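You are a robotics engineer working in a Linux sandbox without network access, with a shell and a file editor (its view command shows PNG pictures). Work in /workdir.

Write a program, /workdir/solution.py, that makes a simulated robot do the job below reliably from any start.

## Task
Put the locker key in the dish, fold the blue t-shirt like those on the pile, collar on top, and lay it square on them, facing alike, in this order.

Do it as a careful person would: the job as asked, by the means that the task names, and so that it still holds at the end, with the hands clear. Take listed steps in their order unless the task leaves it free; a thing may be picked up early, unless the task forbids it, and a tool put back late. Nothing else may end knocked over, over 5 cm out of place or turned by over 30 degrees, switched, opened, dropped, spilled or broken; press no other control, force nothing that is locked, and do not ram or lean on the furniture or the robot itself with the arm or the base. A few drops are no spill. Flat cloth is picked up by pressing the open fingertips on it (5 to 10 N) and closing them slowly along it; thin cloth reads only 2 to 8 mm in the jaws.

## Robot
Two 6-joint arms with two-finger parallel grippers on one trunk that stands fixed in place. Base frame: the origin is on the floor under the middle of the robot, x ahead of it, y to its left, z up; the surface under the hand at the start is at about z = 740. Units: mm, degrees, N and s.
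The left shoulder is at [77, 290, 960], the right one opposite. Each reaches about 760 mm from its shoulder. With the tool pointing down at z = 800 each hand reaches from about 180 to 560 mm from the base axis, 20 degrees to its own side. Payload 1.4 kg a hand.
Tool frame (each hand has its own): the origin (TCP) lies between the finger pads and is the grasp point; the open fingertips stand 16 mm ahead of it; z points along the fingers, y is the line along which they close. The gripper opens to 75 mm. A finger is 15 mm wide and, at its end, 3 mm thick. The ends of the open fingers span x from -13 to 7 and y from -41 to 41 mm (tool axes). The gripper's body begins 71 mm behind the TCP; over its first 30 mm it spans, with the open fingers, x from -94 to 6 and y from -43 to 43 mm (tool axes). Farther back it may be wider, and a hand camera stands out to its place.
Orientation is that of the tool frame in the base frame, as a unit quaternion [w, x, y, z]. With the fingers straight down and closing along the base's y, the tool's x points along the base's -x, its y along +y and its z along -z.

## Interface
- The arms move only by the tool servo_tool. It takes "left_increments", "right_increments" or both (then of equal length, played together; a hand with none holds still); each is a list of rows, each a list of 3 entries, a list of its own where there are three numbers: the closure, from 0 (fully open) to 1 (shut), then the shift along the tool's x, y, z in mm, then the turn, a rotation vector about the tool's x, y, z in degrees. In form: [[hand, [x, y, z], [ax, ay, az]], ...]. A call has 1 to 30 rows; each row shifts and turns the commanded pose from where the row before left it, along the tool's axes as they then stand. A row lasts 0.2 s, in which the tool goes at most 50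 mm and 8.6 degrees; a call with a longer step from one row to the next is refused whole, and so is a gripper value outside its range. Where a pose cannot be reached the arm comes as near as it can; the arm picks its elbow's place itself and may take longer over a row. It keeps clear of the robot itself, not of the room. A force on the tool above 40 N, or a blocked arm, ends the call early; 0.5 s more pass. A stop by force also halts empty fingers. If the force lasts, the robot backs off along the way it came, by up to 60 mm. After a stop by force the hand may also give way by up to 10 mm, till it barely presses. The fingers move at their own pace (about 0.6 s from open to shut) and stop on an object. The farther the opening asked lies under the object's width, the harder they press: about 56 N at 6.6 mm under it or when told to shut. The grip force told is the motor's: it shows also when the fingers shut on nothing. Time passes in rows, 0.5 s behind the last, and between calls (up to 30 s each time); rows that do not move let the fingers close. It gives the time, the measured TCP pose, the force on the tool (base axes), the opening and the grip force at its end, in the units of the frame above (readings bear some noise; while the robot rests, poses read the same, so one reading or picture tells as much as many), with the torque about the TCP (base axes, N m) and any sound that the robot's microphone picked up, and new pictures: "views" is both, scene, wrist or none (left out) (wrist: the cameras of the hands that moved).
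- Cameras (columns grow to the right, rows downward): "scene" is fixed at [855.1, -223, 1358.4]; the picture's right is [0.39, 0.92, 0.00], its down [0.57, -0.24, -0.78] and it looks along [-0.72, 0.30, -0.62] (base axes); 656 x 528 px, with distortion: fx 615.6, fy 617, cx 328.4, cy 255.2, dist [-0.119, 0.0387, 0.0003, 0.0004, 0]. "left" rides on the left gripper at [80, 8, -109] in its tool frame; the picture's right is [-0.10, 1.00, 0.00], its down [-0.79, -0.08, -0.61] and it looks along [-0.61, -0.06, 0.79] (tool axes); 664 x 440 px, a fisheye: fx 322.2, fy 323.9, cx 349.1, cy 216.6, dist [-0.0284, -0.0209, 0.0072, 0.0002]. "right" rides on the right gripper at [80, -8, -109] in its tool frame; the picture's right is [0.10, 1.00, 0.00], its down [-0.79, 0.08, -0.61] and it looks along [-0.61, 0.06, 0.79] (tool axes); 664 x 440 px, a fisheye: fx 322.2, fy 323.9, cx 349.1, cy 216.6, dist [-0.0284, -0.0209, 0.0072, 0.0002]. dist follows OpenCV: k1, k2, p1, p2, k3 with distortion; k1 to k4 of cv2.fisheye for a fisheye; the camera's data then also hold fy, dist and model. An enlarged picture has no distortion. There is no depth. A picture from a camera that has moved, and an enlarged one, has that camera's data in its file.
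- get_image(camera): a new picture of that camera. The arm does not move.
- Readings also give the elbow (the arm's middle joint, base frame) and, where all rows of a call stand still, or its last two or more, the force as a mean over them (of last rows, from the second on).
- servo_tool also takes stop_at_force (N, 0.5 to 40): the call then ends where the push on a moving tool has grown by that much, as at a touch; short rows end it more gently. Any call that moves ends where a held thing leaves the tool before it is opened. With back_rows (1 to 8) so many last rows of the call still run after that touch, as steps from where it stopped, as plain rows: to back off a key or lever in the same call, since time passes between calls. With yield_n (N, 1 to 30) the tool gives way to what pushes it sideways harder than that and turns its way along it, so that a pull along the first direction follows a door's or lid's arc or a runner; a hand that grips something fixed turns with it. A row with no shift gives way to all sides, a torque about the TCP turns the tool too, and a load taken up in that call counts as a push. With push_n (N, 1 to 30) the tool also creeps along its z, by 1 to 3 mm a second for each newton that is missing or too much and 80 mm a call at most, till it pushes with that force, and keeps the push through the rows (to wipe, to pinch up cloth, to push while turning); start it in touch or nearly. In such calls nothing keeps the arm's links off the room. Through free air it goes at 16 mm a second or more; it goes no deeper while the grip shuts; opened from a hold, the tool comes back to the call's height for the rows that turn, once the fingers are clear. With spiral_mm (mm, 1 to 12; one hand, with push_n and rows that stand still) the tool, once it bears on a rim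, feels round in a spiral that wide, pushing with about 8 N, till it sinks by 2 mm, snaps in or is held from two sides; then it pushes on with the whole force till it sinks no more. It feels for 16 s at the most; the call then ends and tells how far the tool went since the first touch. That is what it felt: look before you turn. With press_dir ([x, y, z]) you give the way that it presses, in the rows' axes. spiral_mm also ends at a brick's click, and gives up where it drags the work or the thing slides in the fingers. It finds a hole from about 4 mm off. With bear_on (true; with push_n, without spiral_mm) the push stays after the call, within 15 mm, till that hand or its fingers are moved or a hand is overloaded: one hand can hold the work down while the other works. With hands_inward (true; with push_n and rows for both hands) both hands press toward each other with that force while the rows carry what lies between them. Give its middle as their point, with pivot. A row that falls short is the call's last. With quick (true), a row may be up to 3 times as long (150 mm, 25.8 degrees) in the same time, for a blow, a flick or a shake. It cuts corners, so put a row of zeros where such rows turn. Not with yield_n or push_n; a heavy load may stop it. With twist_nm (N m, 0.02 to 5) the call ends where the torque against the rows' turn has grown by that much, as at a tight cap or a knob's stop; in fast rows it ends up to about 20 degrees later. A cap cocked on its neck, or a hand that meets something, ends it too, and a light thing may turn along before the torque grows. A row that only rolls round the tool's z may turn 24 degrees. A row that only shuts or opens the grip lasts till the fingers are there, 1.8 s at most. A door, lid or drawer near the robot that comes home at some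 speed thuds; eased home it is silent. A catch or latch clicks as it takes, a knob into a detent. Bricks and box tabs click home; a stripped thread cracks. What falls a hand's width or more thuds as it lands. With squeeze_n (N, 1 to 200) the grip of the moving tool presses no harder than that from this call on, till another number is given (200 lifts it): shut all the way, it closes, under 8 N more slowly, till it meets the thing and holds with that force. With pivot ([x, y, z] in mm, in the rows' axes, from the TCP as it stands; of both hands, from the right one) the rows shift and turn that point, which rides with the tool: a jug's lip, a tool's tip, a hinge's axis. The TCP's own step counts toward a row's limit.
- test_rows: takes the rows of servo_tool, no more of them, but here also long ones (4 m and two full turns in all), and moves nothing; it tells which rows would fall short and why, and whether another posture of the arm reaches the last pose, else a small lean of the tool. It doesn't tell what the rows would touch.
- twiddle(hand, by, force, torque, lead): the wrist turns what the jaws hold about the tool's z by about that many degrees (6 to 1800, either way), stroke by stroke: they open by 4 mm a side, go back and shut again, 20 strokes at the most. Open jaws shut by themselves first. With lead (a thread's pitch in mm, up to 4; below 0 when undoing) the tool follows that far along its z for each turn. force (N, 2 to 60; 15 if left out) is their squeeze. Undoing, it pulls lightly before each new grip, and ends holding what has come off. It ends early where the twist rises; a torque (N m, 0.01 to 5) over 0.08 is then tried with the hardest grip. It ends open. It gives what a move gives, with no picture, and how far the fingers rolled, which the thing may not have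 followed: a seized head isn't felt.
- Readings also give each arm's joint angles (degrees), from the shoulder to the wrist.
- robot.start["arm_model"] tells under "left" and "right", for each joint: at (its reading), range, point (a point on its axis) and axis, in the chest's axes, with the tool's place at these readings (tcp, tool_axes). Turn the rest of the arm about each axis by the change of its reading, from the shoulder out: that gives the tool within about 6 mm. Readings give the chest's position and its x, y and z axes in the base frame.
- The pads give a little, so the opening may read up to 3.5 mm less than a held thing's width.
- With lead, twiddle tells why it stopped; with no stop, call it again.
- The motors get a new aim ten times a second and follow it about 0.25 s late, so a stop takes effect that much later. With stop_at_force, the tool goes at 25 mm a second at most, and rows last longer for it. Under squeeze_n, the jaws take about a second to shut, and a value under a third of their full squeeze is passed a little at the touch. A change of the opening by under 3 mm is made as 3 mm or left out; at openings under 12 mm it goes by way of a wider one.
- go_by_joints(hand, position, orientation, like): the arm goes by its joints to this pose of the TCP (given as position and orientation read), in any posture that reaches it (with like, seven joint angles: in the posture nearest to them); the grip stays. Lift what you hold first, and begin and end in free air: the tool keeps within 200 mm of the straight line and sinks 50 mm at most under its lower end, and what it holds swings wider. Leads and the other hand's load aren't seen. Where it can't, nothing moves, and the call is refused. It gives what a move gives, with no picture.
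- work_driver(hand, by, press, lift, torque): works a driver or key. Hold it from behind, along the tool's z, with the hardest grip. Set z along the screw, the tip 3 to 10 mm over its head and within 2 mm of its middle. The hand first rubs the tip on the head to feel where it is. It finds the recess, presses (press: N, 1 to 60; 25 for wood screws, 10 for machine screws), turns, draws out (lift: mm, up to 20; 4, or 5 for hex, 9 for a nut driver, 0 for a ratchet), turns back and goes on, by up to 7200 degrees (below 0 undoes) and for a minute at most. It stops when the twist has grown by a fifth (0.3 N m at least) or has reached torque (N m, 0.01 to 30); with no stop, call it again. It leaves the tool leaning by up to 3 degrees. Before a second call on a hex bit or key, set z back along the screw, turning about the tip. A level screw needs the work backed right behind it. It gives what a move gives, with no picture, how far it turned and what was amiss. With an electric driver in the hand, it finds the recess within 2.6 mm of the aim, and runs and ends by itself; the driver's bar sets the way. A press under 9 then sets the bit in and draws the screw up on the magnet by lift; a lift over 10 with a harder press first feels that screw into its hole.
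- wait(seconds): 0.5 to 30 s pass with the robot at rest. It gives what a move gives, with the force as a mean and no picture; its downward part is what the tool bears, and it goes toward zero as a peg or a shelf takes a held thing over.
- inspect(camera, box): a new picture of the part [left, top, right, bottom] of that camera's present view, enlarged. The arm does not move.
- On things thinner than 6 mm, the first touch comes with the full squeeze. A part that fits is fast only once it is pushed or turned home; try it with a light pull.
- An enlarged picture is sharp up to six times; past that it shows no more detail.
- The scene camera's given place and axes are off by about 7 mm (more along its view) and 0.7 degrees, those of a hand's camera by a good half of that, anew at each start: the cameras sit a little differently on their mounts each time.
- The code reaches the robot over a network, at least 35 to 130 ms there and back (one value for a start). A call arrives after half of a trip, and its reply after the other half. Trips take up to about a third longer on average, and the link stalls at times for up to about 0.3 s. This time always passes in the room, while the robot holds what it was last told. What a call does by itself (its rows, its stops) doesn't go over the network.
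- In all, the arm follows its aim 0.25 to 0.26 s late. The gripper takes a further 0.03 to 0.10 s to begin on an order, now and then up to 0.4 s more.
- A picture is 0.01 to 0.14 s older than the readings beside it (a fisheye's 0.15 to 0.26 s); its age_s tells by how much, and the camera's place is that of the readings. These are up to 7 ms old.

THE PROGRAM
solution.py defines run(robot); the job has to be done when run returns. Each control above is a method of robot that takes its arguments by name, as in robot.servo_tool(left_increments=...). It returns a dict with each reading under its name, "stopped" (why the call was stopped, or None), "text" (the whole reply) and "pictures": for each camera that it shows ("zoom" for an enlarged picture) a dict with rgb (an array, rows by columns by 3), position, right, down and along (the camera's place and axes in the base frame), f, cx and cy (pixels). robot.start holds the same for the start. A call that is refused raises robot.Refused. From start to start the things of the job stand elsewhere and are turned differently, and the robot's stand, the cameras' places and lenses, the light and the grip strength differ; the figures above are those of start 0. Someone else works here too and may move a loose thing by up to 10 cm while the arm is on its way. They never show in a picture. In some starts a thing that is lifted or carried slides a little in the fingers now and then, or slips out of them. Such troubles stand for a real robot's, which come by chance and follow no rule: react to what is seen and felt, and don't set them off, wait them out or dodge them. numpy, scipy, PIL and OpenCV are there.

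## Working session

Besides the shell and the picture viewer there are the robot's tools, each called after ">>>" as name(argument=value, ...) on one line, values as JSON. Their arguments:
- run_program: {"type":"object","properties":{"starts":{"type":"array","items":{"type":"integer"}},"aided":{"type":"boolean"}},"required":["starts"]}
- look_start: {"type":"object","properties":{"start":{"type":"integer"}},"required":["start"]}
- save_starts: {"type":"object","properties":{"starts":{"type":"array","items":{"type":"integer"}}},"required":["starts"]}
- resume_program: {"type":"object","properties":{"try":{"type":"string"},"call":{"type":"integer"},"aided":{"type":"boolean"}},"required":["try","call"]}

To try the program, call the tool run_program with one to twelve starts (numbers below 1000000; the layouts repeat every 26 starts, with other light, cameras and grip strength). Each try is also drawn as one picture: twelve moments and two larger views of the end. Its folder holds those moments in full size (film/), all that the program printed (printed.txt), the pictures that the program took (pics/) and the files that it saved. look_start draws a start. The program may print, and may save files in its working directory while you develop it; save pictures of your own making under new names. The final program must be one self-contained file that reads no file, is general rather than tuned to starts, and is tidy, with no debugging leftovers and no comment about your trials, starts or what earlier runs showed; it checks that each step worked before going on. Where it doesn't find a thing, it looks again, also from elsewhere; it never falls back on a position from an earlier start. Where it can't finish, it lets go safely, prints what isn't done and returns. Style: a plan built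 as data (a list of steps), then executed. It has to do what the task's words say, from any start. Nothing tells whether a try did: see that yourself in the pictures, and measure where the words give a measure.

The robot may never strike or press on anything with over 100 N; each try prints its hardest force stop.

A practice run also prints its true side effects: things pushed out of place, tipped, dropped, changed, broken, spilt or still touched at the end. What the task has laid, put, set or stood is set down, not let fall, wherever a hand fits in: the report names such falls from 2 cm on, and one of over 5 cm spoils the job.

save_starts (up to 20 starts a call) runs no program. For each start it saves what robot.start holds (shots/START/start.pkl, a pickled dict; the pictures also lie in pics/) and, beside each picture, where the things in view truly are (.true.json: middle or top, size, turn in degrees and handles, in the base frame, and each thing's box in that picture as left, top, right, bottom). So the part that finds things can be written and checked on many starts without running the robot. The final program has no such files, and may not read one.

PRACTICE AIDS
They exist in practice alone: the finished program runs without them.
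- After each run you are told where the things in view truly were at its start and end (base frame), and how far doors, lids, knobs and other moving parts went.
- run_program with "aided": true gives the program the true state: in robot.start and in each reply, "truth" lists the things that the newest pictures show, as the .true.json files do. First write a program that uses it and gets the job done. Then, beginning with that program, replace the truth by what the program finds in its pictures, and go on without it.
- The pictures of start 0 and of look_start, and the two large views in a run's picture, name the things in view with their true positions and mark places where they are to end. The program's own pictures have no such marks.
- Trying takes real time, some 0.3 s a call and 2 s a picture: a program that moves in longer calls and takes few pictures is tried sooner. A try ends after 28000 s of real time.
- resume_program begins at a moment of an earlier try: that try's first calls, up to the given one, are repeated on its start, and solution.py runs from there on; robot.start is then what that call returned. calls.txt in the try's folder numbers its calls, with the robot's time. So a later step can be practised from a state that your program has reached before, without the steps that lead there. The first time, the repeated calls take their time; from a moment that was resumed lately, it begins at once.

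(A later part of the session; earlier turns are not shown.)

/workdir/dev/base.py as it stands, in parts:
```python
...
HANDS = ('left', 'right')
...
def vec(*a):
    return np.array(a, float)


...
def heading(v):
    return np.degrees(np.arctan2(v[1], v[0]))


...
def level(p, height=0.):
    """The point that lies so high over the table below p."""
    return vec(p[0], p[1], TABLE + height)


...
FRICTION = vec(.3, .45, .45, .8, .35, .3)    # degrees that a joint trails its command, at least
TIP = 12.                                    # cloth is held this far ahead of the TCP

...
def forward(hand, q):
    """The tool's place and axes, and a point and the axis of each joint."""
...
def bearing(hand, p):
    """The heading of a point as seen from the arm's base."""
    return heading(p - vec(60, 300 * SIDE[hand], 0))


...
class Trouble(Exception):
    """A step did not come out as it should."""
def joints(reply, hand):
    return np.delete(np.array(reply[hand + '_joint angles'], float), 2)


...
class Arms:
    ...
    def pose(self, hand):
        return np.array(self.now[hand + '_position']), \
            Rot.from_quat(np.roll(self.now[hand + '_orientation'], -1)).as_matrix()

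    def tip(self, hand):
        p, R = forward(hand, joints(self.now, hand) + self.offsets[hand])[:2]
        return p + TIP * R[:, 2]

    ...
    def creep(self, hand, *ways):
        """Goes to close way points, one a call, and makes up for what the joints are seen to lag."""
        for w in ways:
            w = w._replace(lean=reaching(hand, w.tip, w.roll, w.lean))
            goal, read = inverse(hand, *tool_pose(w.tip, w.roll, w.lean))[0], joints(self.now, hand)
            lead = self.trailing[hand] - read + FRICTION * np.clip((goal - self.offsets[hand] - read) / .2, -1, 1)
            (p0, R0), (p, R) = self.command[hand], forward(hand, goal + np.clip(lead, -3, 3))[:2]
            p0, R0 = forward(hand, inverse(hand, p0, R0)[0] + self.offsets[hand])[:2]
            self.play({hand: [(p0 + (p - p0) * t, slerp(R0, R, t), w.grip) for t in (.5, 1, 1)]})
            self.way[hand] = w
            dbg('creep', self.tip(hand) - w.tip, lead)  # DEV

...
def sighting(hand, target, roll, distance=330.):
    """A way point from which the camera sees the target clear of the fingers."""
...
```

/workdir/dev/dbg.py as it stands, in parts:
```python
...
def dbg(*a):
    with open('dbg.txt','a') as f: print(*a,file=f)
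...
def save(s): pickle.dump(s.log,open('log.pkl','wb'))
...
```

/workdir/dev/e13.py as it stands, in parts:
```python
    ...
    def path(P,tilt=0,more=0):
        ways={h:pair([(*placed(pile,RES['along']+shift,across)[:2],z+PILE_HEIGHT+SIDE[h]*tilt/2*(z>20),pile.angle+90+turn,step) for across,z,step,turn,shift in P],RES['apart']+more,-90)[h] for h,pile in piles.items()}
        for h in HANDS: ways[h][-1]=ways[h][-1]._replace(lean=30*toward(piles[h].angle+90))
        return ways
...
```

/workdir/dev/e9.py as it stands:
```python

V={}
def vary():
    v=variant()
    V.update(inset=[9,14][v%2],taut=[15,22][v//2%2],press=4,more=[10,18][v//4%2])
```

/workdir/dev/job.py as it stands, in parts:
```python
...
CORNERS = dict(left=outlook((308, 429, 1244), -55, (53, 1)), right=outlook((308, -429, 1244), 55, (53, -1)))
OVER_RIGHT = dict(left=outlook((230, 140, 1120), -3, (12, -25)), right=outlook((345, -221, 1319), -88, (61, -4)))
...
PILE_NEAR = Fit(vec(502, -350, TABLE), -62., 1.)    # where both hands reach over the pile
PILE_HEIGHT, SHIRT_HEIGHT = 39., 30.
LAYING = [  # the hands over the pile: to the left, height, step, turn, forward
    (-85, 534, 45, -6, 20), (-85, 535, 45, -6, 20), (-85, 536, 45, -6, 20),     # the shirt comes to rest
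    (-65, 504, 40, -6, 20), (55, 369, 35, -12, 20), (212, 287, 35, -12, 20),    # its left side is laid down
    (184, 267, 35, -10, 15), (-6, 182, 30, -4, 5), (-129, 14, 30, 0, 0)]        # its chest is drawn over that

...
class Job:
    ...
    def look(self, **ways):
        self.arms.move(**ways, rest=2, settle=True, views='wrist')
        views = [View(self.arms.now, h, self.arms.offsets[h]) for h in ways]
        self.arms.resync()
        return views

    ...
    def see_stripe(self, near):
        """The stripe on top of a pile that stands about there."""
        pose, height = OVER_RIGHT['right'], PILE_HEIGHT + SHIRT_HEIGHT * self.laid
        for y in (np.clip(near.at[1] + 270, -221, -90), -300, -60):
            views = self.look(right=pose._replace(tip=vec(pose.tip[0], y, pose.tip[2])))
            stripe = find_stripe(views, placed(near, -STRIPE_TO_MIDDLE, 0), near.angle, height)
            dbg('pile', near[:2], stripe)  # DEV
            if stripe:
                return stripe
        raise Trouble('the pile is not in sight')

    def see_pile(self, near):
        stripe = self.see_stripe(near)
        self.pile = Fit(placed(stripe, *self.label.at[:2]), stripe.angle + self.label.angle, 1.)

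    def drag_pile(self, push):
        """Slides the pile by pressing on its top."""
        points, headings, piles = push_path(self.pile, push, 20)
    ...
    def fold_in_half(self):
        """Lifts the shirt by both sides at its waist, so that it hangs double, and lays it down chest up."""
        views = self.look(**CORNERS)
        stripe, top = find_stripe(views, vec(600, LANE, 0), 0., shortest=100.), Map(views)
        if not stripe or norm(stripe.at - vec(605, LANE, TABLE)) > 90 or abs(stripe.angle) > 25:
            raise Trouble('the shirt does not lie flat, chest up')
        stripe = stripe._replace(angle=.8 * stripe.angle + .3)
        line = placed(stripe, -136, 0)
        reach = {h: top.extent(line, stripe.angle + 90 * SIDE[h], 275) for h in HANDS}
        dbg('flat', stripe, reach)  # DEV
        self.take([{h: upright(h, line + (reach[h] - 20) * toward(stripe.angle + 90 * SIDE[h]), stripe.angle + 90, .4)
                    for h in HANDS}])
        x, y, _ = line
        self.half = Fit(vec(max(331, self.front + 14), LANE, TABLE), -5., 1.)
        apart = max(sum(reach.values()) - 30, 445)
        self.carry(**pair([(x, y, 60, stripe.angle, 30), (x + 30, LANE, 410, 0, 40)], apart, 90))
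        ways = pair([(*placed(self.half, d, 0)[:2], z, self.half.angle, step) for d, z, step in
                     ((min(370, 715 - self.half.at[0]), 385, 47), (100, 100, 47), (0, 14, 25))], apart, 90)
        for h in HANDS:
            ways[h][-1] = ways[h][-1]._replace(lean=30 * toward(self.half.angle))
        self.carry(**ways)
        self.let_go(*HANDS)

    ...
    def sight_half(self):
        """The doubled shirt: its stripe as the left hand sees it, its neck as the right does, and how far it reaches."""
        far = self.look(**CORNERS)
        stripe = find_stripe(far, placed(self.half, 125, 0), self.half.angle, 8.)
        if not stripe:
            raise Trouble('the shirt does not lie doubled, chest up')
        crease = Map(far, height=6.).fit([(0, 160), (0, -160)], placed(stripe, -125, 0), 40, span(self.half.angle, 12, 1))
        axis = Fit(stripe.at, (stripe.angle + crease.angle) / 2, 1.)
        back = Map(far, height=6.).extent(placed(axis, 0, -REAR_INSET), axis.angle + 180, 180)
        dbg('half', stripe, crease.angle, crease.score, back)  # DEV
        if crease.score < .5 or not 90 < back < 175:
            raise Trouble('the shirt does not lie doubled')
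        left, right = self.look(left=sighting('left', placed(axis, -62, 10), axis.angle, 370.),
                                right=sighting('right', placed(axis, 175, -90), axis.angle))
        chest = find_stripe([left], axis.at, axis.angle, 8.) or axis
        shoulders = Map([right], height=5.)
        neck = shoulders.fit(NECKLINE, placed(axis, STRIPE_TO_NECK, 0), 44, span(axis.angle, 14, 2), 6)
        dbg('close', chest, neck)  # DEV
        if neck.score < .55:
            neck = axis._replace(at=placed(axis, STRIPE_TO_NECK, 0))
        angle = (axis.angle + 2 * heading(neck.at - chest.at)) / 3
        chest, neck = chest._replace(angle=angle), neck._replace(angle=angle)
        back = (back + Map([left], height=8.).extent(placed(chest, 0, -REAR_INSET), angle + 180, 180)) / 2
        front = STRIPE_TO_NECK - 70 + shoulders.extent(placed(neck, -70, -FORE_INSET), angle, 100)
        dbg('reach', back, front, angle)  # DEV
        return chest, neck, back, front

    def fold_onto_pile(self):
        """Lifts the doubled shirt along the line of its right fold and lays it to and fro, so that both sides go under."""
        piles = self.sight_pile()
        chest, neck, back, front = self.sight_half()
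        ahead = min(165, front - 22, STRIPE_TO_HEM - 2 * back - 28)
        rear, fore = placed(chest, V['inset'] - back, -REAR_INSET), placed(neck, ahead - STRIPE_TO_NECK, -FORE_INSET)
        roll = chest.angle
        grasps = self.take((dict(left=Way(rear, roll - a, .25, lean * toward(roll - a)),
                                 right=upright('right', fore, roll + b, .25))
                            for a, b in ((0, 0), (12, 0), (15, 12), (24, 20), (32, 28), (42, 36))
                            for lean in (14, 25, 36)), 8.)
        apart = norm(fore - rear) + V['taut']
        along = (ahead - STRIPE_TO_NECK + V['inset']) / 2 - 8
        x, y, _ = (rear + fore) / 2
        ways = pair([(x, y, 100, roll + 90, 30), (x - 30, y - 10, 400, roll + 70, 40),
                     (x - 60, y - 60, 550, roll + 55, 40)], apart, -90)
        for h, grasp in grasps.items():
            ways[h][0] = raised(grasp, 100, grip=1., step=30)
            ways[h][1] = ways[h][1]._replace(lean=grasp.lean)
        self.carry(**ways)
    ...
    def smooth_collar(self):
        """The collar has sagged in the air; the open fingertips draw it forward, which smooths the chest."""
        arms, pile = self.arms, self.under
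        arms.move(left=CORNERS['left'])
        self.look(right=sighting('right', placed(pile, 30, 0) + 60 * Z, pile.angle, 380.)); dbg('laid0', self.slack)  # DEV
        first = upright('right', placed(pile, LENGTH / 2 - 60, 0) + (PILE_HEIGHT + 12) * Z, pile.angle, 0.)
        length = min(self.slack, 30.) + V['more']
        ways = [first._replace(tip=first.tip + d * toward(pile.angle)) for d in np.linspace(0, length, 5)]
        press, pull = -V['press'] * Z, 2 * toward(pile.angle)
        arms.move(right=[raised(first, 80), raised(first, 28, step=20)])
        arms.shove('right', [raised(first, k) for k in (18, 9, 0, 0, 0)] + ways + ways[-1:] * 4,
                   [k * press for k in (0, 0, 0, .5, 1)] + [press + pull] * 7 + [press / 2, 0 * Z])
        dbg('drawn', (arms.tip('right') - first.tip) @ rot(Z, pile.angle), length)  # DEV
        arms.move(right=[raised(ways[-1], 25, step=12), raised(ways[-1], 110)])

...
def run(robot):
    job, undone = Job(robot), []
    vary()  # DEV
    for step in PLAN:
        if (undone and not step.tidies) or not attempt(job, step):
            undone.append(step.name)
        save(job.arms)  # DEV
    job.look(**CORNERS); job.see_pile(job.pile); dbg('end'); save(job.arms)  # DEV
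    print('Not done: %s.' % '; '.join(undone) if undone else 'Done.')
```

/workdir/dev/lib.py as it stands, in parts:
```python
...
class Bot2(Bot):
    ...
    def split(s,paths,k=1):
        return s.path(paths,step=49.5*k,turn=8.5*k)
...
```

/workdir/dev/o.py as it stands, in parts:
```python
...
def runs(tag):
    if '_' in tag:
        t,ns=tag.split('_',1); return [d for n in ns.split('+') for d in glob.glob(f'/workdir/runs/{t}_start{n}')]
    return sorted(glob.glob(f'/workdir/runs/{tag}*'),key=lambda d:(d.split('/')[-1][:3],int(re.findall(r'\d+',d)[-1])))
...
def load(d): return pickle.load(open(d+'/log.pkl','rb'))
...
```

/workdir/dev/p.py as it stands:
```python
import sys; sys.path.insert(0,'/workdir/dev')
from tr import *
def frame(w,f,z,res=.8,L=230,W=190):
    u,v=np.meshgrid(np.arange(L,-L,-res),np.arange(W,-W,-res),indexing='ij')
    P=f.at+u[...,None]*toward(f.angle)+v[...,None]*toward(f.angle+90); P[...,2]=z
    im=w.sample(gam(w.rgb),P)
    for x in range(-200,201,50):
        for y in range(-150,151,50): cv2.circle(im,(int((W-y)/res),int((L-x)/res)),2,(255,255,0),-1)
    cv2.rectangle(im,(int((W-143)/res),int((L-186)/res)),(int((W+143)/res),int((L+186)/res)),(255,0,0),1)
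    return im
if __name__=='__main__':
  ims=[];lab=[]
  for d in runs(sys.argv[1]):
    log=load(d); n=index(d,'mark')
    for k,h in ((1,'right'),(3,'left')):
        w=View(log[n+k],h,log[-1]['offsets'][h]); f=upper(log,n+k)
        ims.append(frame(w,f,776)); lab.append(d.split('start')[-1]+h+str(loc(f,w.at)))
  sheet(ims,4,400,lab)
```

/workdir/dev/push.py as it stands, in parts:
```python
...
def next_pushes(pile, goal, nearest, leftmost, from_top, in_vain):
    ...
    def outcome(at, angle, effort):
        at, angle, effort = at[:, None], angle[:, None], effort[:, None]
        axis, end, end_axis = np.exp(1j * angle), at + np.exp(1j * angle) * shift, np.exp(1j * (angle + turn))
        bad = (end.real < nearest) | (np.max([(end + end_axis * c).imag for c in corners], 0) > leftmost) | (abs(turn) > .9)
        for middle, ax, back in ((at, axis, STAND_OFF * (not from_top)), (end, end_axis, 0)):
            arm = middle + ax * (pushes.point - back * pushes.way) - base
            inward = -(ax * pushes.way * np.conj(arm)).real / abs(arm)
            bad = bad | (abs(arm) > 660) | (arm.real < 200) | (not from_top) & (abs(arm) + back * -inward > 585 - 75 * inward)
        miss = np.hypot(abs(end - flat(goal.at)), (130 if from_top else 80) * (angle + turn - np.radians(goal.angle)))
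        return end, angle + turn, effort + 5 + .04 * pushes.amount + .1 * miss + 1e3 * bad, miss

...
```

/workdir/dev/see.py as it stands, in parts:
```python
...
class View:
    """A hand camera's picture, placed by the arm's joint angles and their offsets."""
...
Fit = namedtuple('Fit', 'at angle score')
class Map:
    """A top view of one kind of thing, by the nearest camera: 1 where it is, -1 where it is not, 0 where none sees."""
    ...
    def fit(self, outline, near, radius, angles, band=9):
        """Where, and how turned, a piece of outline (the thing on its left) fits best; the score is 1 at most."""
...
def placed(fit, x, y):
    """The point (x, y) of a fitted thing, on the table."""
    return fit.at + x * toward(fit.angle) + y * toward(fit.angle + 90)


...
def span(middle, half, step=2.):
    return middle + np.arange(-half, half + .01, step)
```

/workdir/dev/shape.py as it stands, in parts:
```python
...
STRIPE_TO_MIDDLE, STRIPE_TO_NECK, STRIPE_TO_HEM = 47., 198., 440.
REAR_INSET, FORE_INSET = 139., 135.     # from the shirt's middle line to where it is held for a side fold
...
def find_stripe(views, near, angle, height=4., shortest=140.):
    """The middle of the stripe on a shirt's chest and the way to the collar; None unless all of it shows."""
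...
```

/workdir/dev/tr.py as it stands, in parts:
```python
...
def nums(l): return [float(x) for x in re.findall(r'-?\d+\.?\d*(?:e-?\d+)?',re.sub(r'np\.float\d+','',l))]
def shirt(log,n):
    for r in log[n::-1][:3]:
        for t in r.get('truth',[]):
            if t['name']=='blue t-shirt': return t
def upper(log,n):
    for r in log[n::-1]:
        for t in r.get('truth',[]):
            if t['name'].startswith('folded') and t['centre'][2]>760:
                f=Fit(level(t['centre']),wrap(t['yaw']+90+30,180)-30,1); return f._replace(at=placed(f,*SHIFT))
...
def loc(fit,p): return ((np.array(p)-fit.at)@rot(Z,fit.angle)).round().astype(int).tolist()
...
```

```bash
cd /workdir; cat dev/s.py dev/tr.py dev/q.py dev/o.py dev/pu.py dev/rg.py; cat dev/mkres2.py; cat dev/x15.sh
```

```text
import sys; sys.path.insert(0,'/workdir/dev')
from o import *
pat=sys.argv[2]
def short(l):
    l=re.sub(r'np\.float\d+\(([^)]*)\)',r'\1',l); l=re.sub(r'array\(|, 740\. *\]\)|[a-z_]+=|Fit|Shape|\[','',l)
    l=re.sub(r'-?\d+\.\d+',lambda m:('%.2f' if abs(float(m[0]))<1 else '%.0f')%float(m[0]),l); return re.sub(r'[ ,]+',' ',l.replace('. ',' ').replace('.,',' ')).strip()
for d in runs(sys.argv[1]):
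    print(d.split('start')[-1],' ; '.join(short(l)[:260] for l in open(d+'/dbg.txt') if re.search(pat,l)))
import sys; sys.path.insert(0,'/workdir/dev')
from o import *
def nums(l): return [float(x) for x in re.findall(r'-?\d+\.?\d*(?:e-?\d+)?',re.sub(r'np\.float\d+','',l))]
def shirt(log,n):
    for r in log[n::-1][:3]:
        for t in r.get('truth',[]):
            if t['name']=='blue t-shirt': return t
def upper(log,n):
    for r in log[n::-1]:
        for t in r.get('truth',[]):
            if t['name'].startswith('folded') and t['centre'][2]>760:
                f=Fit(level(t['centre']),wrap(t['yaw']+90+30,180)-30,1); return f._replace(at=placed(f,*SHIFT))
SHIFT=(0,0)
def loc(fit,p): return ((np.array(p)-fit.at)@rot(Z,fit.angle)).round().astype(int).tolist()
def j(x): return str(x).replace(' ','').replace('],[',' ').replace('[','').replace(']','')
if __name__=='__main__':
  for d in runs(sys.argv[1]):
    log=load(d); pile=None; name=d.split('start')[-1]
    for l in open(d+'/dbg.txt'):
        if l[0]=='#': n=int(l[1:].split()[0])
        if l.startswith('mark'):
            v=nums(l); m=Fit(vec(v[0],v[1],740),v[3],1); pile=upper(log,n)
            if 'm' in sys.argv[2]: print(name,'mark',loc(pile,m.at)[:2],round(m.angle-pile.angle,1))
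        if l.startswith('=='): step=l.split()[1]
        if l.startswith('half ') and 'h' in sys.argv[2]:
            v=nums(l); s=Fit(vec(v[0],v[1],740),v[3],1); t=shirt(log,n)
            print(name,'half hem',j([loc(s,p)[:2] for p in t['own_corners'][:2]]),'neck',j(loc(s,t['neck'])[:2]),'box',j([loc(s,p)[:2] for p in t['corners'][:2]]))
        if l.startswith('lay') and 'l' in sys.argv[2] or l.startswith('laid') and 'f' in sys.argv[2] and pile:
            t=shirt(log,n)
            if t: print(name,l[:5].strip(),j([loc(pile,p)[:2] for p in t['corners']]),'| neck',j(loc(pile,t['neck'])),'| top',int(t['top_z']-779),'hem',j([loc(pile,p)[0] for p in t['own_corners'][:2]]))
            if l.startswith('laid '): pile=None
import sys; sys.path.insert(0,'/workdir/dev')
from p import *
# q.py tag key:cam ... : package in the true frame of the upper shirt
ims=[];lab=[]
for d in runs(sys.argv[1]):
    log=load(d)
    for spec in sys.argv[4:]:
        k,c=spec.split(':'); h={'l':'left','r':'right'}[c]
        try: n=index(d,k); w=View(log[n],h,log[-1]['offsets'][h]); f=upper(log,index(d,'mark'))
        except Exception as e: continue
        im=frame(w,f,790); t=shirt(log,n)
        if t:
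            for q in t['corners']+[t['neck']]:
                u,v,_=loc(f,q); cv2.circle(im,(int((190-v)/.8),int((230-u)/.8)),4,(0,255,0),-1)
        ims.append(im); lab.append(d.split('start')[-1]+' '+spec)
sheet(ims,int(sys.argv[2]),int(sys.argv[3]),lab)
import sys,glob,re
for f in ('base','see','cal','shape','push','dbg'): exec(open(f'/workdir/dev/{f}.py').read())
def runs(tag):
    if '_' in tag:
        t,ns=tag.split('_',1); return [d for n in ns.split('+') for d in glob.glob(f'/workdir/runs/{t}_start{n}')]
    return sorted(glob.glob(f'/workdir/runs/{tag}*'),key=lambda d:(d.split('/')[-1][:3],int(re.findall(r'\d+',d)[-1])))
def index(d,key):
    if re.fullmatch(r'-?\d+',key): return int(key)
    m=re.fullmatch(r'(.*?)([+-]\d+)?',key); n=0
    for l in open(d+'/dbg.txt'):
        if l[0]=='#': n=int(l[1:].split()[0])
        elif l.lstrip('= ').startswith(m[1]): return n+int(m[2] or 0)
def load(d): return pickle.load(open(d+'/log.pkl','rb'))
def gam(im):
    return (255*np.clip(im/np.percentile(im.mean(2),92)*1.0,0,1)**0.65).astype('u1')
def gridp(box,res,z=745):
    XX,YY=np.meshgrid(np.arange(box[1],box[0],-res),np.arange(box[3],box[2],-res),indexing='ij'); return np.dstack([XX,YY,np.full_like(XX,z,float)])
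def ortho(w,box,res=1.5,z=745):
    im=w.sample(gam(w.rgb),gridp(box,res,z))
    for x in range(200,box[1],100):
        for y in range(-900,1000,100): cv2.circle(im,(int((box[3]-y)/res),int((box[1]-x)/res)),4 if y==0 and x==500 else 2,(255,255,0),-1)
    return im
def sheet(ims,cols,width,lab):
    h=int(width*ims[0].shape[0]/ims[0].shape[1]); out=[]
    for im,l in zip(ims,lab):
        im=cv2.resize(im,(width,h),interpolation=cv2.INTER_AREA); cv2.putText(im,l,(3,14),0,.5,(255,40,40),1,cv2.LINE_AA); out.append(im)
    while len(out)%cols: out.append(out[0]*0)
    cv2.imwrite('/workdir/view/s.png',np.vstack([np.hstack(out[i:i+cols]) for i in range(0,len(out),cols)])[...,::-1])
if __name__=='__main__':
    # o.py tag cols width box idx:cam[:r] ...
    ims=[];lab=[];box=eval(sys.argv[4])
    for tag in sys.argv[1].split(','):
      for d in runs(tag):
        try: log=load(d)
        except Exception as e: print(d,e); continue
        for spec in sys.argv[5:]:
            s=spec.split(':'); cam={'l':'left','r':'right','s':'scene'}[s[1]]
            try: r=log[index(d,s[0])]; c=r['pictures'][cam]
            except Exception: print('missing',d,spec); continue
            off=log[-1].get('offsets',{}).get(cam,np.zeros(6))
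            ims.append(gam(c['rgb']) if len(s)>2 or cam=='scene' else ortho(View(r,cam,off),box)); lab.append(d.split('start')[-1]+' '+spec)
    sheet(ims,int(sys.argv[2]),int(sys.argv[3]),lab)
def drawfit(im,box,res,fit,outline,col=(255,0,0)):
    P=np.array([placed(fit,*p) for p in outline]); cv2.polylines(im,[np.rint(np.c_[box[3]-P[:,1],box[1]-P[:,0]]/res).astype('i4')],False,col,1,cv2.LINE_AA)
import sys; sys.path.insert(0,'/workdir/dev')
from tr import *
for tag in sys.argv[1].split(','):
  for d in runs(tag):
    cur=None; log=None
    for l in open(d+'/dbg.txt'):
        if l.startswith('push '): v=nums(l); cur=[]; 
        elif l[0]=='#' and cur is not None:
            m=re.search(r'\| r \[(.*?)\] e\[(.*?)\] F\[(.*?)\]',l); cur.append([nums(x) for x in m.groups()])
        elif l.startswith('pushed'): A=np.array(cur)[-4:]; cur=None; k=np.argmax(abs(A[:,2]).sum(1)); pend=1
        elif l.startswith('pile') and 'A' in dir() and pend:
            p=nums(l); pend=0
            if len(sys.argv)<3 or v[0]==-176: print(d.split('start')[1],j([int(x) for x in v[:4]]),'roll',int(v[5]),'|',*[j(A[k,i].astype(int).tolist()) for i in range(3)],'| miss',int(p[7]-p[3]) if len(p)>7 else '-')
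    del_=globals().pop('A',None)
import sys; sys.path.insert(0,'/workdir/dev')
from tr import *
rows=[]
def tipr(r,h,off):
    p,R=forward(h,joints(r,h)+off[h])[:2]; return p+TIP*R[:,2]
def tipc(r,h,off):
    p,R=forward(h,inverse(h,*r['cmd'][h])[0]+off[h])[:2]; return p+TIP*R[:,2]
for tag in sys.argv[1].split(','):
  for d in runs(tag):
    log=load(d); D={}
    for l in open(d+'/dbg.txt'):
        if l[0]=='#': n=int(l[1:].split()[0])
        for k in ('half ','close','reach','gaps','laid0','mark'):
            if l.startswith(k): D[k.strip()]=nums(l); D['n'+k.strip()]=n
    if 'laid0' not in D: continue
    off=log[-1]['offsets']; f=upper(log,D['nmark']); t=shirt(log,D['nlaid0']); c=np.array([loc(f,p)[:2] for p in t['corners']])
    rear,front=c[0,0]-c[1,0],c[3,0]-c[2,0]
    t=shirt(log,D['nhalf']); C=np.array(sorted(t['corners'],key=lambda p:p[0])[:2]); C=C[np.argsort(-C[:,1])]
    cf=Fit(level(C.mean(0)),heading(C[0]-C[1])-90,1); N=loc(cf,t['neck']); g=D['ngaps']
    A,B=(tipr(log[g],h,off) for h in HANDS); ab=heading(B-A)-cf.angle
    top=log[g+2]; T=[tipr(top,h,off)-tipc(top,h,off) for h in HANDS]
    tt=[x for x in top.get('truth',[]) if x['name']=='blue t-shirt']
    rows.append([rear,front,N[1],ab,T[0][2]-T[1][2],D['reach'][0]])
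    print(d.split('start')[1],'rear %d front %d | skew %d ab %.1f A %s B %s tilt %.0f'%(rear,front,N[1],ab,j(loc(cf,A)[:2]),j(loc(cf,B)[:2]),T[0][2]-T[1][2]),j(loc(f,tt[0]['neck'])) if tt else '', 'off',j(np.r_[off['left'][3:5],off['right'][3:5]].round().astype(int).tolist()))
R=np.array(rows); print(np.corrcoef(R.T).round(2)[:2].tolist())
for k in (0,1):
    M=np.c_[R[:,2:5],np.ones(len(R))]; w=np.linalg.lstsq(M,R[:,k],rcond=None)[0]; print(w.round(2).tolist(),(R[:,k]-M@w).std().round(1),R[:,k].std().round(1))
import sys; sys.path.insert(0,'/workdir/dev')
from tr import *
def info(d):
    log=load(d); L=open(d+'/dbg.txt').read().split('\n'); n=0; sights=[]
    for l in L:
        if l[:1]=='#': n=int(l[1:].split()[0])
        if l.startswith('mark'): m=nums(l)
        if l.startswith('sight'): sights.append(nums(l))
        if l.startswith('close'): c=nums(l)
        if l.startswith('reach'): back,front,angle=nums(l); g=n
    ang=np.mean([m[3]]+[s[3] for s in sights])
    piles={h:(s[0]+47*np.cos(np.radians(ang)),s[1]+47*np.sin(np.radians(ang))) for h,s in zip(('right','left'),sights)}
    r=log[g]; off=r['offsets']
    call=[l.split()[0] for l in open(d+'/calls.txt') if abs(float(l.split()[1])-r['t'])<.06][0]
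    f=upper(log,index(d,'mark'))
    return dict(call=int(call),ang=float(ang),piles={h:[float(x) for x in v] for h,v in piles.items()},chest=c[:2],neck=c[5:7],back=back,front=front,angle=angle,off={h:v.round(3).tolist() for h,v in off.items()},
       cmd={h:[r['cmd'][h][0].round(2).tolist(),r['cmd'][h][1].round(5).tolist()] for h in HANDS},true=[*f.at.round(1).tolist(),float(f.angle)],cam=loc(f,log[0]['pictures']['scene']['position']))
if __name__=='__main__':
    for d in runs(sys.argv[1]):
        i=info(d)
        if len(sys.argv)>2: open('/workdir/dev/res.py','w').write('\nRES=%r\n'%i)
        print(d[-3:],i['call'],i['cam'])
#!/bin/bash
cd /workdir; echo "EXP=dict($1)" > dev/exp.py; dev/mk.sh dev/job.py dev/res.py dev/exp.py dev/e15.py
```

```bash
cd /workdir; mkdir -p dev/old035; cp dev/base.py dev/see.py dev/cal.py dev/shape.py dev/push.py dev/job.py dev/e9.py dev/old035/; cat > dev/rg2.py <<'E'
import sys; sys.path.insert(0,'/workdir/dev')
from tr import *
rows=[]
def tipr(r,h,off):
    p,R=forward(h,joints(r,h)+off[h])[:2]; return p+TIP*R[:,2]
for tag in sys.argv[1].split(','):
  for d in runs(tag):
    log=load(d); D={}
    for l in open(d+'/dbg.txt'):
        if l[0]=='#': n=int(l[1:].split()[0])
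        for k in ('half ','close','reach','gaps','laid0','mark'):
            if l.startswith(k): D[k.strip()]=nums(l); D['n'+k.strip()]=n
    if 'laid0' not in D: continue
    off=log[-1]['offsets']; f=upper(log,D['nmark']); t=shirt(log,D['nlaid0']); c=np.array([loc(f,p)[:2] for p in t['corners']])
    rear,front=c[0,0]-c[1,0],c[3,0]-c[2,0]
    t=shirt(log,D['nhalf']); C=np.array(sorted(t['corners'],key=lambda p:p[0])[:2]); C=C[np.argsort(-C[:,1])]
    cf=Fit(level(C.mean(0)),heading(C[0]-C[1])-90,1); N=loc(cf,t['neck']); g=D['ngaps']
    A,B=(tipr(log[g],h,off) for h in HANDS); ab=heading(B-A)
    hv=D['half']; cv=D['close']
    n=D['nclose']
    while not log[n].get('pictures'): n-=1
    w=View(log[n],'left',off['left']); chest=Fit(vec(cv[0],cv[1],740),cv[3],1)
    cr=Map([w],height=6.).fit([(0,160),(0,-160)],placed(chest,-130,0),40,span(hv[5],8,.5))
    nk=vec(cv[5],cv[6],740)
    rows.append([rear,front,ab-cf.angle,hv[3]-hv[5],cv[3]-cr.angle,ab-hv[5],ab-cr.angle,heading(nk-chest.at)-hv[5],heading(nk-chest.at)-cr.angle])
    print(d.split('start')[1],'rear %d front %d | true %.1f farcrease %.1f close %.1f (%.2f) stripe far %.1f close %.1f neckdir %.1f ab %.1f'%(rear,front,cf.angle,hv[5]-cf.angle,cr.angle-cf.angle,cr.score,hv[3]-cf.angle,cv[3]-cf.angle,heading(nk-chest.at)-cf.angle,ab-cf.angle))
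R=np.array(rows); print(np.corrcoef(R.T).round(2)[:2].tolist()); print(R.mean(0),R.std(0))
E
python3 dev/rg2.py 027,035
```

```text
625 rear -32 front -2 | true -3.8 farcrease 0.8 close 1.3 (0.77) stripe far -5.2 close -4.8 neckdir -7.6 ab -3.2
652 rear 4 front 2 | true -6.7 farcrease 1.7 close 0.2 (0.81) stripe far -2.4 close -3.0 neckdir -0.2 ab 1.3
680 rear -24 front 9 | true -8.4 farcrease 1.4 close 1.4 (0.93) stripe far 0.9 close 0.9 neckdir 1.0 ab 2.2
707 rear -18 front -1 | true -5.4 farcrease 2.4 close 2.4 (0.78) stripe far -1.8 close -2.2 neckdir -1.7 ab 0.5
734 rear 33 front 6 | true -6.5 farcrease -0.5 close -1.0 (0.92) stripe far -0.6 close -1.1 neckdir -2.3 ab -1.2
762 rear 13 front -5 | true -8.0 farcrease 2.0 close 1.0 (0.69) stripe far -1.5 close -2.7 neckdir -3.8 ab -1.7
790 rear -19 front -12 | true -6.8 farcrease 1.8 close 0.8 (0.89) stripe far -3.0 close -3.5 neckdir -5.6 ab -3.2
818 rear -5 front 4 | true -4.6 farcrease 0.6 close -0.4 (0.82) stripe far -6.3 close -6.7 neckdir -5.1 ab -2.4
846 rear 5 front 14 | true -7.3 farcrease 2.3 close 1.3 (0.91) stripe far -1.0 close -0.8 neckdir -0.3 ab 2.0
873 rear 41 front 26 | true -4.2 farcrease 0.2 close 1.2 (0.67) stripe far -3.3 close -2.9 neckdir 2.4 ab 3.3
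902 rear -18 front 2 | true -5.6 farcrease 0.6 close 0.6 (0.75) stripe far -3.3 close -2.9 neckdir -5.3 ab -2.4
929 rear -20 front 8 | true -5.0 farcrease 0.0 close 0.0 (0.69) stripe far -2.6 close -2.5 neckdir -5.3 ab -2.8
956 rear 30 front 7 | true -5.8 farcrease 1.8 close 1.3 (0.93) stripe far 0.6 close -0.2 neckdir 4.4 ab 6.4
985 rear 7 front 22 | true -6.9 farcrease 0.9 close 0.9 (0.85) stripe far -0.1 close -0.2 neckdir -0.6 ab 0.8
994 rear 22 front 23 | true -6.5 farcrease 0.5 close 0.0 (0.92) stripe far 1.7 close 1.1 neckdir 0.8 ab 3.7
1022 rear 16 front 22 | true -6.2 farcrease -0.8 close -1.3 (0.93) stripe far 1.6 close 1.3 neckdir 4.2 ab 6.1
1084 rear 33 front 35 | true -5.9 farcrease 0.9 close 0.9 (0.93) stripe far 3.1 close 3.5 neckdir 5.6 ab 7.1
1092 rear -1 front 14 | true -5.1 farcrease 0.1 close -0.4 (0.81) stripe far -1.2 close -1.4 neckdir -0.1 ab 1.1
1121 rear 29 front 13 | true -5.5 farcrease 1.5 close 0.0 (0.89) stripe far 3.0 close 3.0 neckdir 3.8 ab 5.6
1151 rear 2 front 8 | true -3.7 farcrease -0.3 close 0.2 (0.92) stripe far -2.6 close -2.1 neckdir 2.1 ab 6.2
1179 rear -17 front -7 | true -5.5 farcrease 2.5 close 1.5 (0.73) stripe far 1.3 close 0.8 neckdir -1.0 ab -2.6
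1207 rear -29 front 3 | true -4.6 farcrease -0.4 close -0.9 (0.77) stripe far -2.9 close -2.7 neckdir -1.5 ab 0.3
1235 rear -6 front 13 | true -7.5 farcrease 1.5 close 0.5 (0.90) stripe far 2.0 close 1.0 neckdir -0.0 ab 1.8
[[1.0, 0.62, 0.64, 0.5, 0.47, 0.63, 0.65, 0.67, 0.68], [0.62, 1.0, 0.7, 0.63, 0.6, 0.75, 0.71, 0.75, 0.7]]
[ 2.   8.9  1.3 -1.9 -1.7  0.3  0.8 -1.6 -1.2] [21.6 11.2  3.3  2.5  2.6  3.6  3.5  3.7  3.7]
```

```bash
cd /workdir; python3 dev/tr.py 035 f; python3 - <<'E'
import sys; sys.path.insert(0,'/workdir/dev')
from tr import *
d=runs('035')[1]; log=load(d)
for t in log[-1]['truth']: print(t)
E
python3 dev/q.py 035 6 330 'label:r'
```

```text
956 laid0 -148,124 -178,-143 135,-146 142,133 | neck 154,-7,41 | top 58 hem 125,115
956 laid -148,125 -176,-139 136,-149 145,134 | neck 165,-7,41 | top 59 hem 126,116
985 laid0 -171,124 -178,-137 139,-148 161,132 | neck 161,-10,41 | top 40 hem 131,100
985 laid -170,123 -177,-135 138,-152 162,133 | neck 167,-12,41 | top 42 hem 132,100
994 laid0 -156,122 -178,-125 143,-150 166,126 | neck 165,-14,42 | top 46 hem 157,121
994 laid -155,121 -178,-125 143,-153 167,128 | neck 168,-13,42 | top 46 hem 157,121
1022 laid0 -163,137 -179,-143 139,-144 161,137 | neck 162,-11,41 | top 43 hem 151,94
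1022 laid -161,136 -177,-142 148,-138 161,138 | neck 172,-15,41 | top 48 hem 151,95
1084 laid0 -153,124 -186,-155 128,-138 163,122 | neck 160,-14,44 | top 43 hem 162,88
1084 laid -151,124 -186,-154 139,-133 164,121 | neck 168,-16,44 | top 40 hem 162,90
1092 laid0 -181,131 -180,-135 133,-137 147,133 | neck 149,-11,41 | top 49 hem 89,106
1092 laid -181,131 -179,-134 133,-146 148,133 | neck 160,-8,41 | top 50 hem 89,107
1121 laid0 -151,113 -180,-149 140,-134 153,137 | neck 149,-15,41 | top 47 hem 145,88
1121 laid -150,112 -179,-148 142,-147 161,132 | neck 170,-12,41 | top 48 hem 145,88
1151 laid0 -168,129 -170,-131 141,-135 149,133 | neck 152,-14,41 | top 52 hem 68,105
1151 laid -177,119 -169,-131 142,-141 150,132 | neck 164,-11,41 | top 53 hem 67,107
1179 laid0 -193,132 -176,-141 153,-114 146,123 | neck 131,2,45 | top 50 hem 83,90
1179 laid -192,127 -156,-155 163,-120 146,124 | neck 166,-1,41 | top 52 hem 83,90
1207 laid0 -210,135 -181,-131 140,-142 143,132 | neck 150,-3,41 | top 44 hem 59,117
1207 laid -210,135 -175,-137 139,-147 143,133 | neck 156,-3,41 | top 46 hem 60,118
1235 laid0 -174,111 -168,-139 141,-148 154,138 | neck 158,-4,41 | top 54 hem 113,78
1235 laid -172,109 -168,-136 151,-148 154,139 | neck 174,-4,41 | top 57 hem 114,84
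{'name': 'locker key', 'centre': [375.0, 267.0, 752.0], 'size': [58.0, 34.0, 17.0], 'yaw': 136.0, 'tilt': 0, 'foot_top_z': [744.0, 761.0]}
{'name': 'dish', 'top': [375.0, 262.0, 744.0], 'size': [94.0, 94.0], 'yaw': -90.0}
{'name': 'blue t-shirt', 'centre': [523.0, -536.0, 791.0], 'corners': [[375.0, -397.0, 807.0], [347.0, -655.0, 800.0], [660.0, -699.0, 792.0], [708.0, -415.0, 799.0]], 'top_z': 821.0, 'own_corners': [[667.0, -523.0, 781.0], [629.0, -612.0, 781.0], [555.0, -516.0, 785.0], [598.0, -566.0, 780.0]], 'lies_open': 0.3, 'neck': [700.0, -559.0, 781.0]}
```

View /workdir/view/s.png

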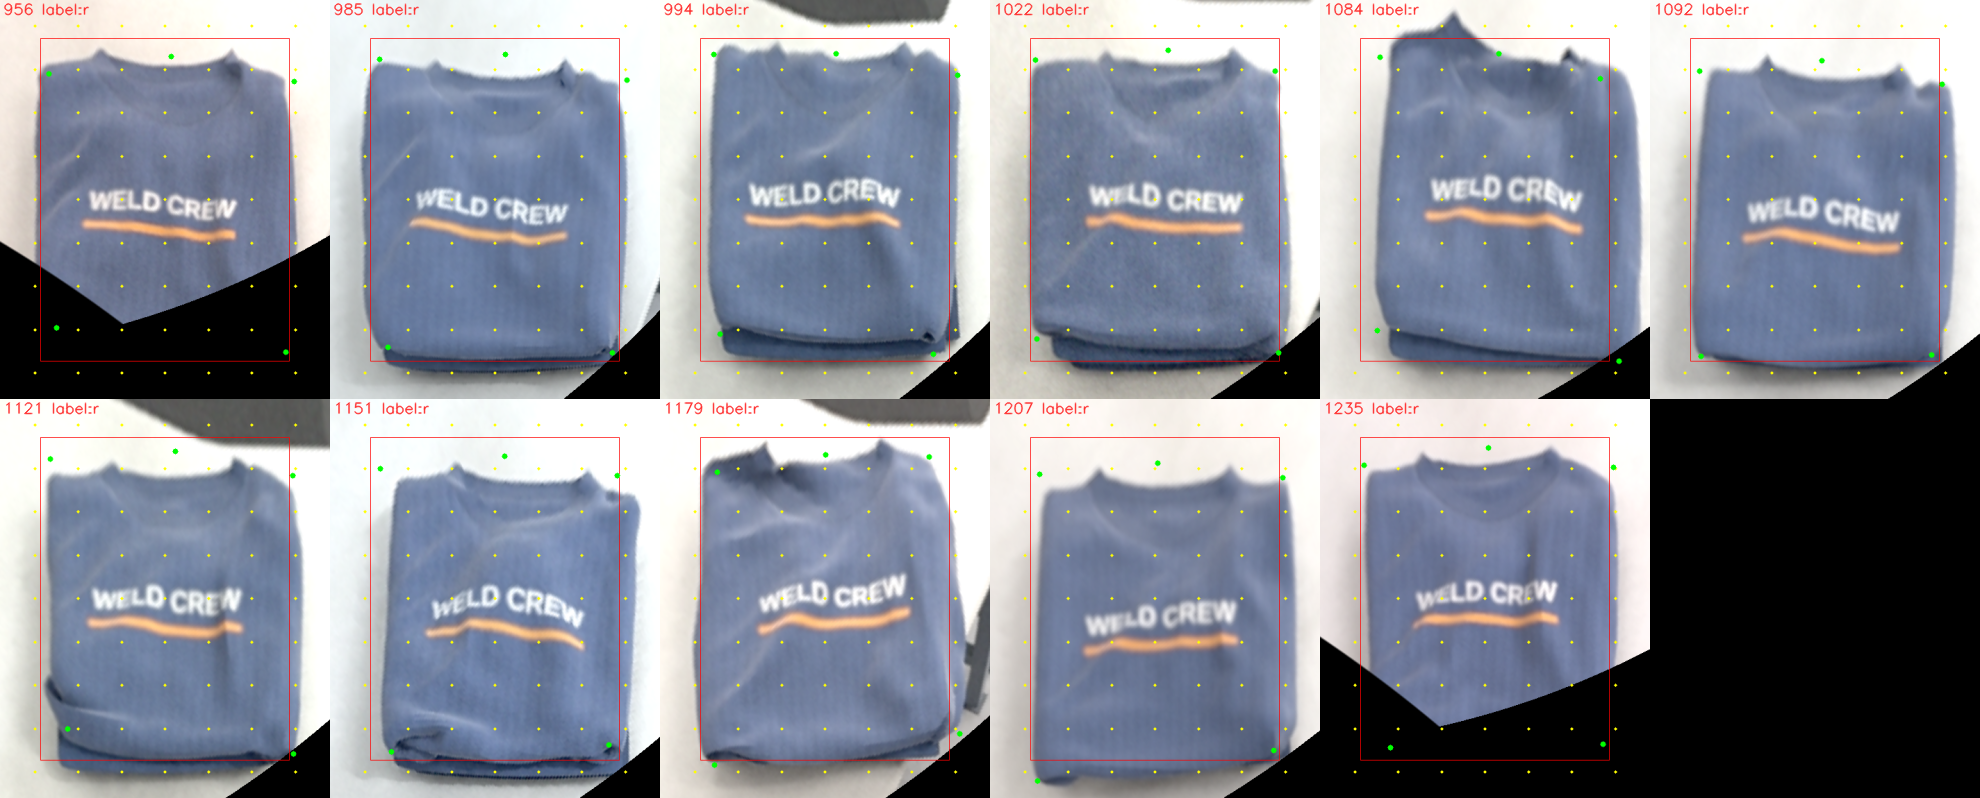

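```bash
cd /workdir; python3 - <<'E'
import re
def sub(f,a,b,n=1):
    s=open(f).read(); assert s.count(a)>=1,(f,a); open(f,'w').write(s.replace(a,b) if n==0 else s.replace(a,b,n))
# creep lead limits
sub('dev/base.py',"TIP = 12. ","LEAD = vec(1.8, 1.2, 1.2, 3, 3, 3)           # degrees by which a command may run ahead to make up for a lag\nTIP = 12. ")
sub('dev/base.py',"np.clip(lead, -3, 3)","np.clip(lead, -LEAD, LEAD)")
sub('dev/push.py',"(abs(turn) > .9)","(abs(turn) > (.9 if from_top else .6))")
# stripe on the pile
sub('dev/job.py','''        pose, height = OVER_RIGHT['right'], PILE_HEIGHT + SHIRT_HEIGHT * self.laid
        for y in (np.clip(near.at[1] + 270, -221, -90), -300, -60):
            views = self.look(right=pose._replace(tip=vec(pose.tip[0], y, pose.tip[2])))
            stripe = find_stripe(views, placed(near, -STRIPE_TO_MIDDLE, 0), near.angle, height)
            dbg('pile', near[:2], stripe)  # DEV
            if stripe:
                return stripe
        raise Trouble('the pile is not in sight')
''','''        pose, height = OVER_RIGHT['right'], PILE_HEIGHT + SHIRT_HEIGHT * self.laid
        best = Fit(placed(near, -STRIPE_TO_MIDDLE, 0), near.angle, 0.)
        for y in (np.clip(near.at[1] + 270, -221, -90), None, -300, -60):
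            way = pose._replace(tip=vec(pose.tip[0], y, pose.tip[2])) if y else \\
                sighting('right', best.at + height * Z, bearing('right', best.at), 400.)
            stripe = find_stripe(self.look(right=way), best.at, best.angle, height, 60.)
            dbg('pile', near[:2], stripe)  # DEV
            if stripe and stripe.score > best.score:
                best = stripe
            if best.score > 140 or (y is None and best.score > 115):
                break
        if best.score < 100:
            raise Trouble('the pile is not in sight')
        return best
''')
sub('dev/job.py',"placed(stripe, -136, 0)","placed(stripe, -131, 0)")
sub('dev/job.py',"""        return chest, neck, back, front
""","""        return chest, neck, back, front, heading(neck.at - chest.at) - crease.angle
""")
sub('dev/job.py',"chest, neck, back, front = self.sight_half()","chest, neck, back, front, skew = self.sight_half()")
sub('dev/job.py',"""        rear, fore = placed(chest, V['inset'] - back, -REAR_INSET), placed(neck, ahead - STRIPE_TO_NECK, -FORE_INSET)
""","""        inward = np.clip(3.2 * (skew + .5), -14, 16)    # the side folds are to run square to the first one
        dbg('inward', inward)  # DEV
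        rear = placed(chest, PINCH_INSET - back, inward - REAR_INSET)
        fore = placed(neck, ahead - STRIPE_TO_NECK, -FORE_INSET)
""")
sub('dev/job.py',"V['inset']","PINCH_INSET",0)
sub('dev/job.py',"V['taut']","TAUT",0)
sub('dev/job.py',"V['more']","10")
sub('dev/job.py',"V['press']","4")
sub('dev/job.py',"PILE_HEIGHT, SHIRT_HEIGHT = 39., 30.\n","PILE_HEIGHT, SHIRT_HEIGHT = 39., 30.\nPINCH_INSET = 10.                               # from the first fold to where the left hand pinches\nTAUT = 16.                                      # the hands part by this much, so that the shirt hangs smooth\n")
sub('dev/job.py',"""    (-85, 534, 45, -6, 20), (-85, 535, 45, -6, 20), (-85, 536, 45, -6, 20),     # the shirt comes to rest
    (-65, 504, 40, -6, 20), (55, 369, 35, -12, 20), (212, 287, 35, -12, 20),    # its left side is laid down
    (184, 267, 35, -10, 15), (-6, 182, 30, -4, 5), (-129, 14, 30, 0, 0)]""","""    (-85, 534, 45, -6, 14), (-85, 535, 45, -6, 14), (-85, 536, 45, -6, 14),     # the shirt comes to rest
    (-65, 504, 40, -6, 14), (55, 369, 35, -12, 14), (212, 287, 35, -12, 14),    # its left side is laid down
    (184, 267, 35, -10, 11), (-6, 182, 30, -4, 4), (-129, 14, 30, 0, 0)]""")
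sub('dev/job.py',"    vary()  # DEV\n","")
sub('dev/job.py',"    job.look(**CORNERS); job.see_pile(job.pile); dbg('end'); save(job.arms)  # DEV\n","    with contextlib.suppress(Exception): job.look(**CORNERS); job.see_pile(job.pile); dbg('end'); save(job.arms)  # DEV\n")
E
python3 dev/s.py 027,035 '^corner' 2>/dev/null | head -0; python3 dev/s.py 027 '^corner|^survey' | cut -c1-200;  python3 dev/s.py 035 '^corner|^survey' | cut -c1-240; python3 dev/s.py 035 '^laid |^label'
```

```text
625 survey 326 {'left': 0 -0 -0 0.20 -0.70 -2]) 'right': -0.10 0.10 -0 -0.30 -0 -3])} ; corner (382 268 -87 0.84) ; corner (574 282 -35 0.85)
652 survey 240 {'left': -0.20 0.10 -0 1 -0.80 1]) 'right': 0.10 0 0 -1 -2 -2])} ; corner (284 318 -87 0.85) ; corner (456 330 -35 0.88)
680 survey 280 {'left': -0 0.10 0.10 4 0.70 0.60]) 'right': 0.10 -0.10 -0.10 -2 -2 1 ])} ; corner (328 174 -84 0.86) ; corner (506 204 -38 0.70)
707 survey 288 {'left': 0 0.30 0.10 0.30 -0.80 -1]) 'right': 0.30 -0.40 -0.20 -0.70 -0.70 0.40])} ; corner (336 172 -87 0.88) ; corner (510 192 -35 0.84)
734 survey 282 {'left': -0.10 0.10 -0 2 -0.70 3]) 'right': 0.10 -0.20 -0.20 -0.30 0.30 3])} ; corner (324 266 -84 0.86) ; corner (534 292 -38 0.87)
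762 survey 280 {'left': -0.10 -0 -0.10 2 -0.20 -2 ]) 'right': 0.20 -0.10 -0 -0.20 0.70 0.50])} ; corner (324 278 -87 0.88) ; corner (526 314 -38 0.83)
790 survey 288 {'left': 0 -0.20 -0.10 0.10 -0.30 -0.40]) 'right': -0 -0.10 -0.10 -1 0.30 -0.50])} ; corner (334 116 -87 0.87) ; corner (550 144 -35 0.83)
818 survey 272 {'left': -0.10 -0 0 3 -2 2]) 'right': -0 0 0 2 0.30 -2])} ; corner (326 268 -87 0.87) ; corner (516 276 -41 0.84)
846 survey 176 {'left': -0 0 0 4 -0.20 2]) 'right': 0.20 0.10 0.10 3 2 -2])} ; corner (264 170 -81 0.59) ; corner (226 178 -87 0.73) ; corner (420 194 -38 0.85)
873 survey 182 {'left': 0 0.10 0 0.50 1 1]) 'right': 0.10 0.10 0 3 1 -5])} ; corner (250 284 -81 0.61) ; corner (266 288 -87 0.47) ; corner (410 298 -35 0.87)
902 survey 226 {'left': -0 -0 -0.10 3 0.70 2]) 'right': 0.10 0.10 0.10 3 1 -2])} ; corner (276 274 -84 0.86) ; corner (444 288 -38 0.85)
929 survey 236 {'left': 0.10 -0 -0.10 -0.10 0.40 -0.30]) 'right': 0.10 0.10 -0.10 0.90 1 -2])} ; corner (284 326 -87 0.86) ; corner (472 328 -44 0.83)
956 survey 298 {'left': -0.10 0.10 0 -2 -1 -0.20]) 'right': 0.10 -0.20 -0.10 -3 -1 -1])} ; corner (344 266 -87 0.87) ; corner (518 288 -38 0.83)
985 survey 278 {'left': -0.10 0.20 0 2 2 0.20]) 'right': 0.20 -0.20 -0.20 -0.40 -2 -2 ])} ; corner (324 184 -87 0.89) ; corner (548 206 -41 0.87)
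994 survey 282 {'left': -0.10 0.30 0.10 2 -0.40 3]) 'right': 0.20 -0.40 -0.30 0.10 0.10 3])} ; corner (326 266 -84 0.86) ; corner (506 298 -41 0.82)
1022 survey 282 {'left': -0.10 0.20 0.10 1 -0.40 -2 ]) 'right': 0.10 -0.30 -0.30 -0.60 0.40 -0.20])} ; corner (324 278 -84 0.84) ; corner (540 308 -41 0.82)
1055 survey 158 {'left': 0.10 0.10 0 0.50 2 1]) 'right': 0.30 -0.10 -0.10 4 2 -4])} ; corner (254 264 -84 0.62) ; corner (270 288 -87 0.46) ; corner (384 308 -35 0.49) ; corner (384 268 -41 0.40) ; corner (354 258 -111 0.55) ; corner (348 2
1084 survey 224 {'left': 0 -0.10 -0 3 1 2]) 'right': 0.10 0.10 0.10 4 1 -1])} ; corner (274 284 -87 0.87) ; corner (464 276 -41 0.87)
1092 survey 238 {'left': -0.10 -0.10 -0.10 0.20 -0.80 1]) 'right': -0.30 -0 0.10 2 -0.70 4])} ; corner (284 178 -87 0.89) ; corner (480 186 -38 0.85)
1121 survey 238 {'left': -0 -0.10 -0.10 1 -0.10 2 ]) 'right': -0 -0.10 -0.10 -1 -2 -1])} ; corner (276 268 -84 0.86) ; corner (446 284 -38 0.84)
1151 survey 230 {'left': 0.20 -0.30 -0.20 2 -1 -1]) 'right': -0.20 0.10 0.10 4 0.60 -0.80])} ; corner (282 280 -87 0.85) ; corner (470 286 -41 0.68) ; corner (468 290 -41 0.69)
1179 survey 338 {'left': -0.10 0.10 -0 -2 1 -0.80]) 'right': 0 -0.20 -0.10 -2 -0.70 0.60])} ; corner (382 264 -87 0.85) ; corner (554 302 -38 0.79)
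1207 survey 228 {'left': 0.10 -0.10 -0.10 1 -1 2]) 'right': 0 -0.20 -0.10 3 -0.50 0.50])} ; corner (276 222 -87 0.86) ; corner (464 238 -38 0.82)
1235 survey 238 {'left': -0.20 0.20 0.10 1 -0.20 5]) 'right': 0.20 -0.20 -0.10 -2 -0.60 -2])} ; corner (286 208 -87 0.86) ; corner (462 246 -35 0.76)
956 laid 66 159 181 153 ] ; label (40 13 0 ]) 7 1)
985 laid 71 158 184 160] ; label (36 8 0 ]) 9 1)
994 laid 69 152 184 151 ] ; label (35 -5 0 ]) -0.18 1)
1022 laid 71 154 184 162] ; label (35 13 0 ]) 6 1)
1055 
1084 laid 68 159 223 159] ; label (27 7 0 ]) 4 1)
1092 laid 77 152 184 159] ; label (46 11 0 ]) 7 1)
1121 laid 72 166 183 148] ; label (26 8 0 ]) 6 1)
1151 laid 70 153 194 156] ; label (29 3 0 ]) 4 1)
1179 laid 72 170 184 155] ; label (37 17 0 ]) -2 1)
1207 laid 73 153 172 155] ; label (50 -0.30 0 ]) -3 1)
1235 laid 70 158 180 142] ; label (32 16 0 ]) 1 1)
```

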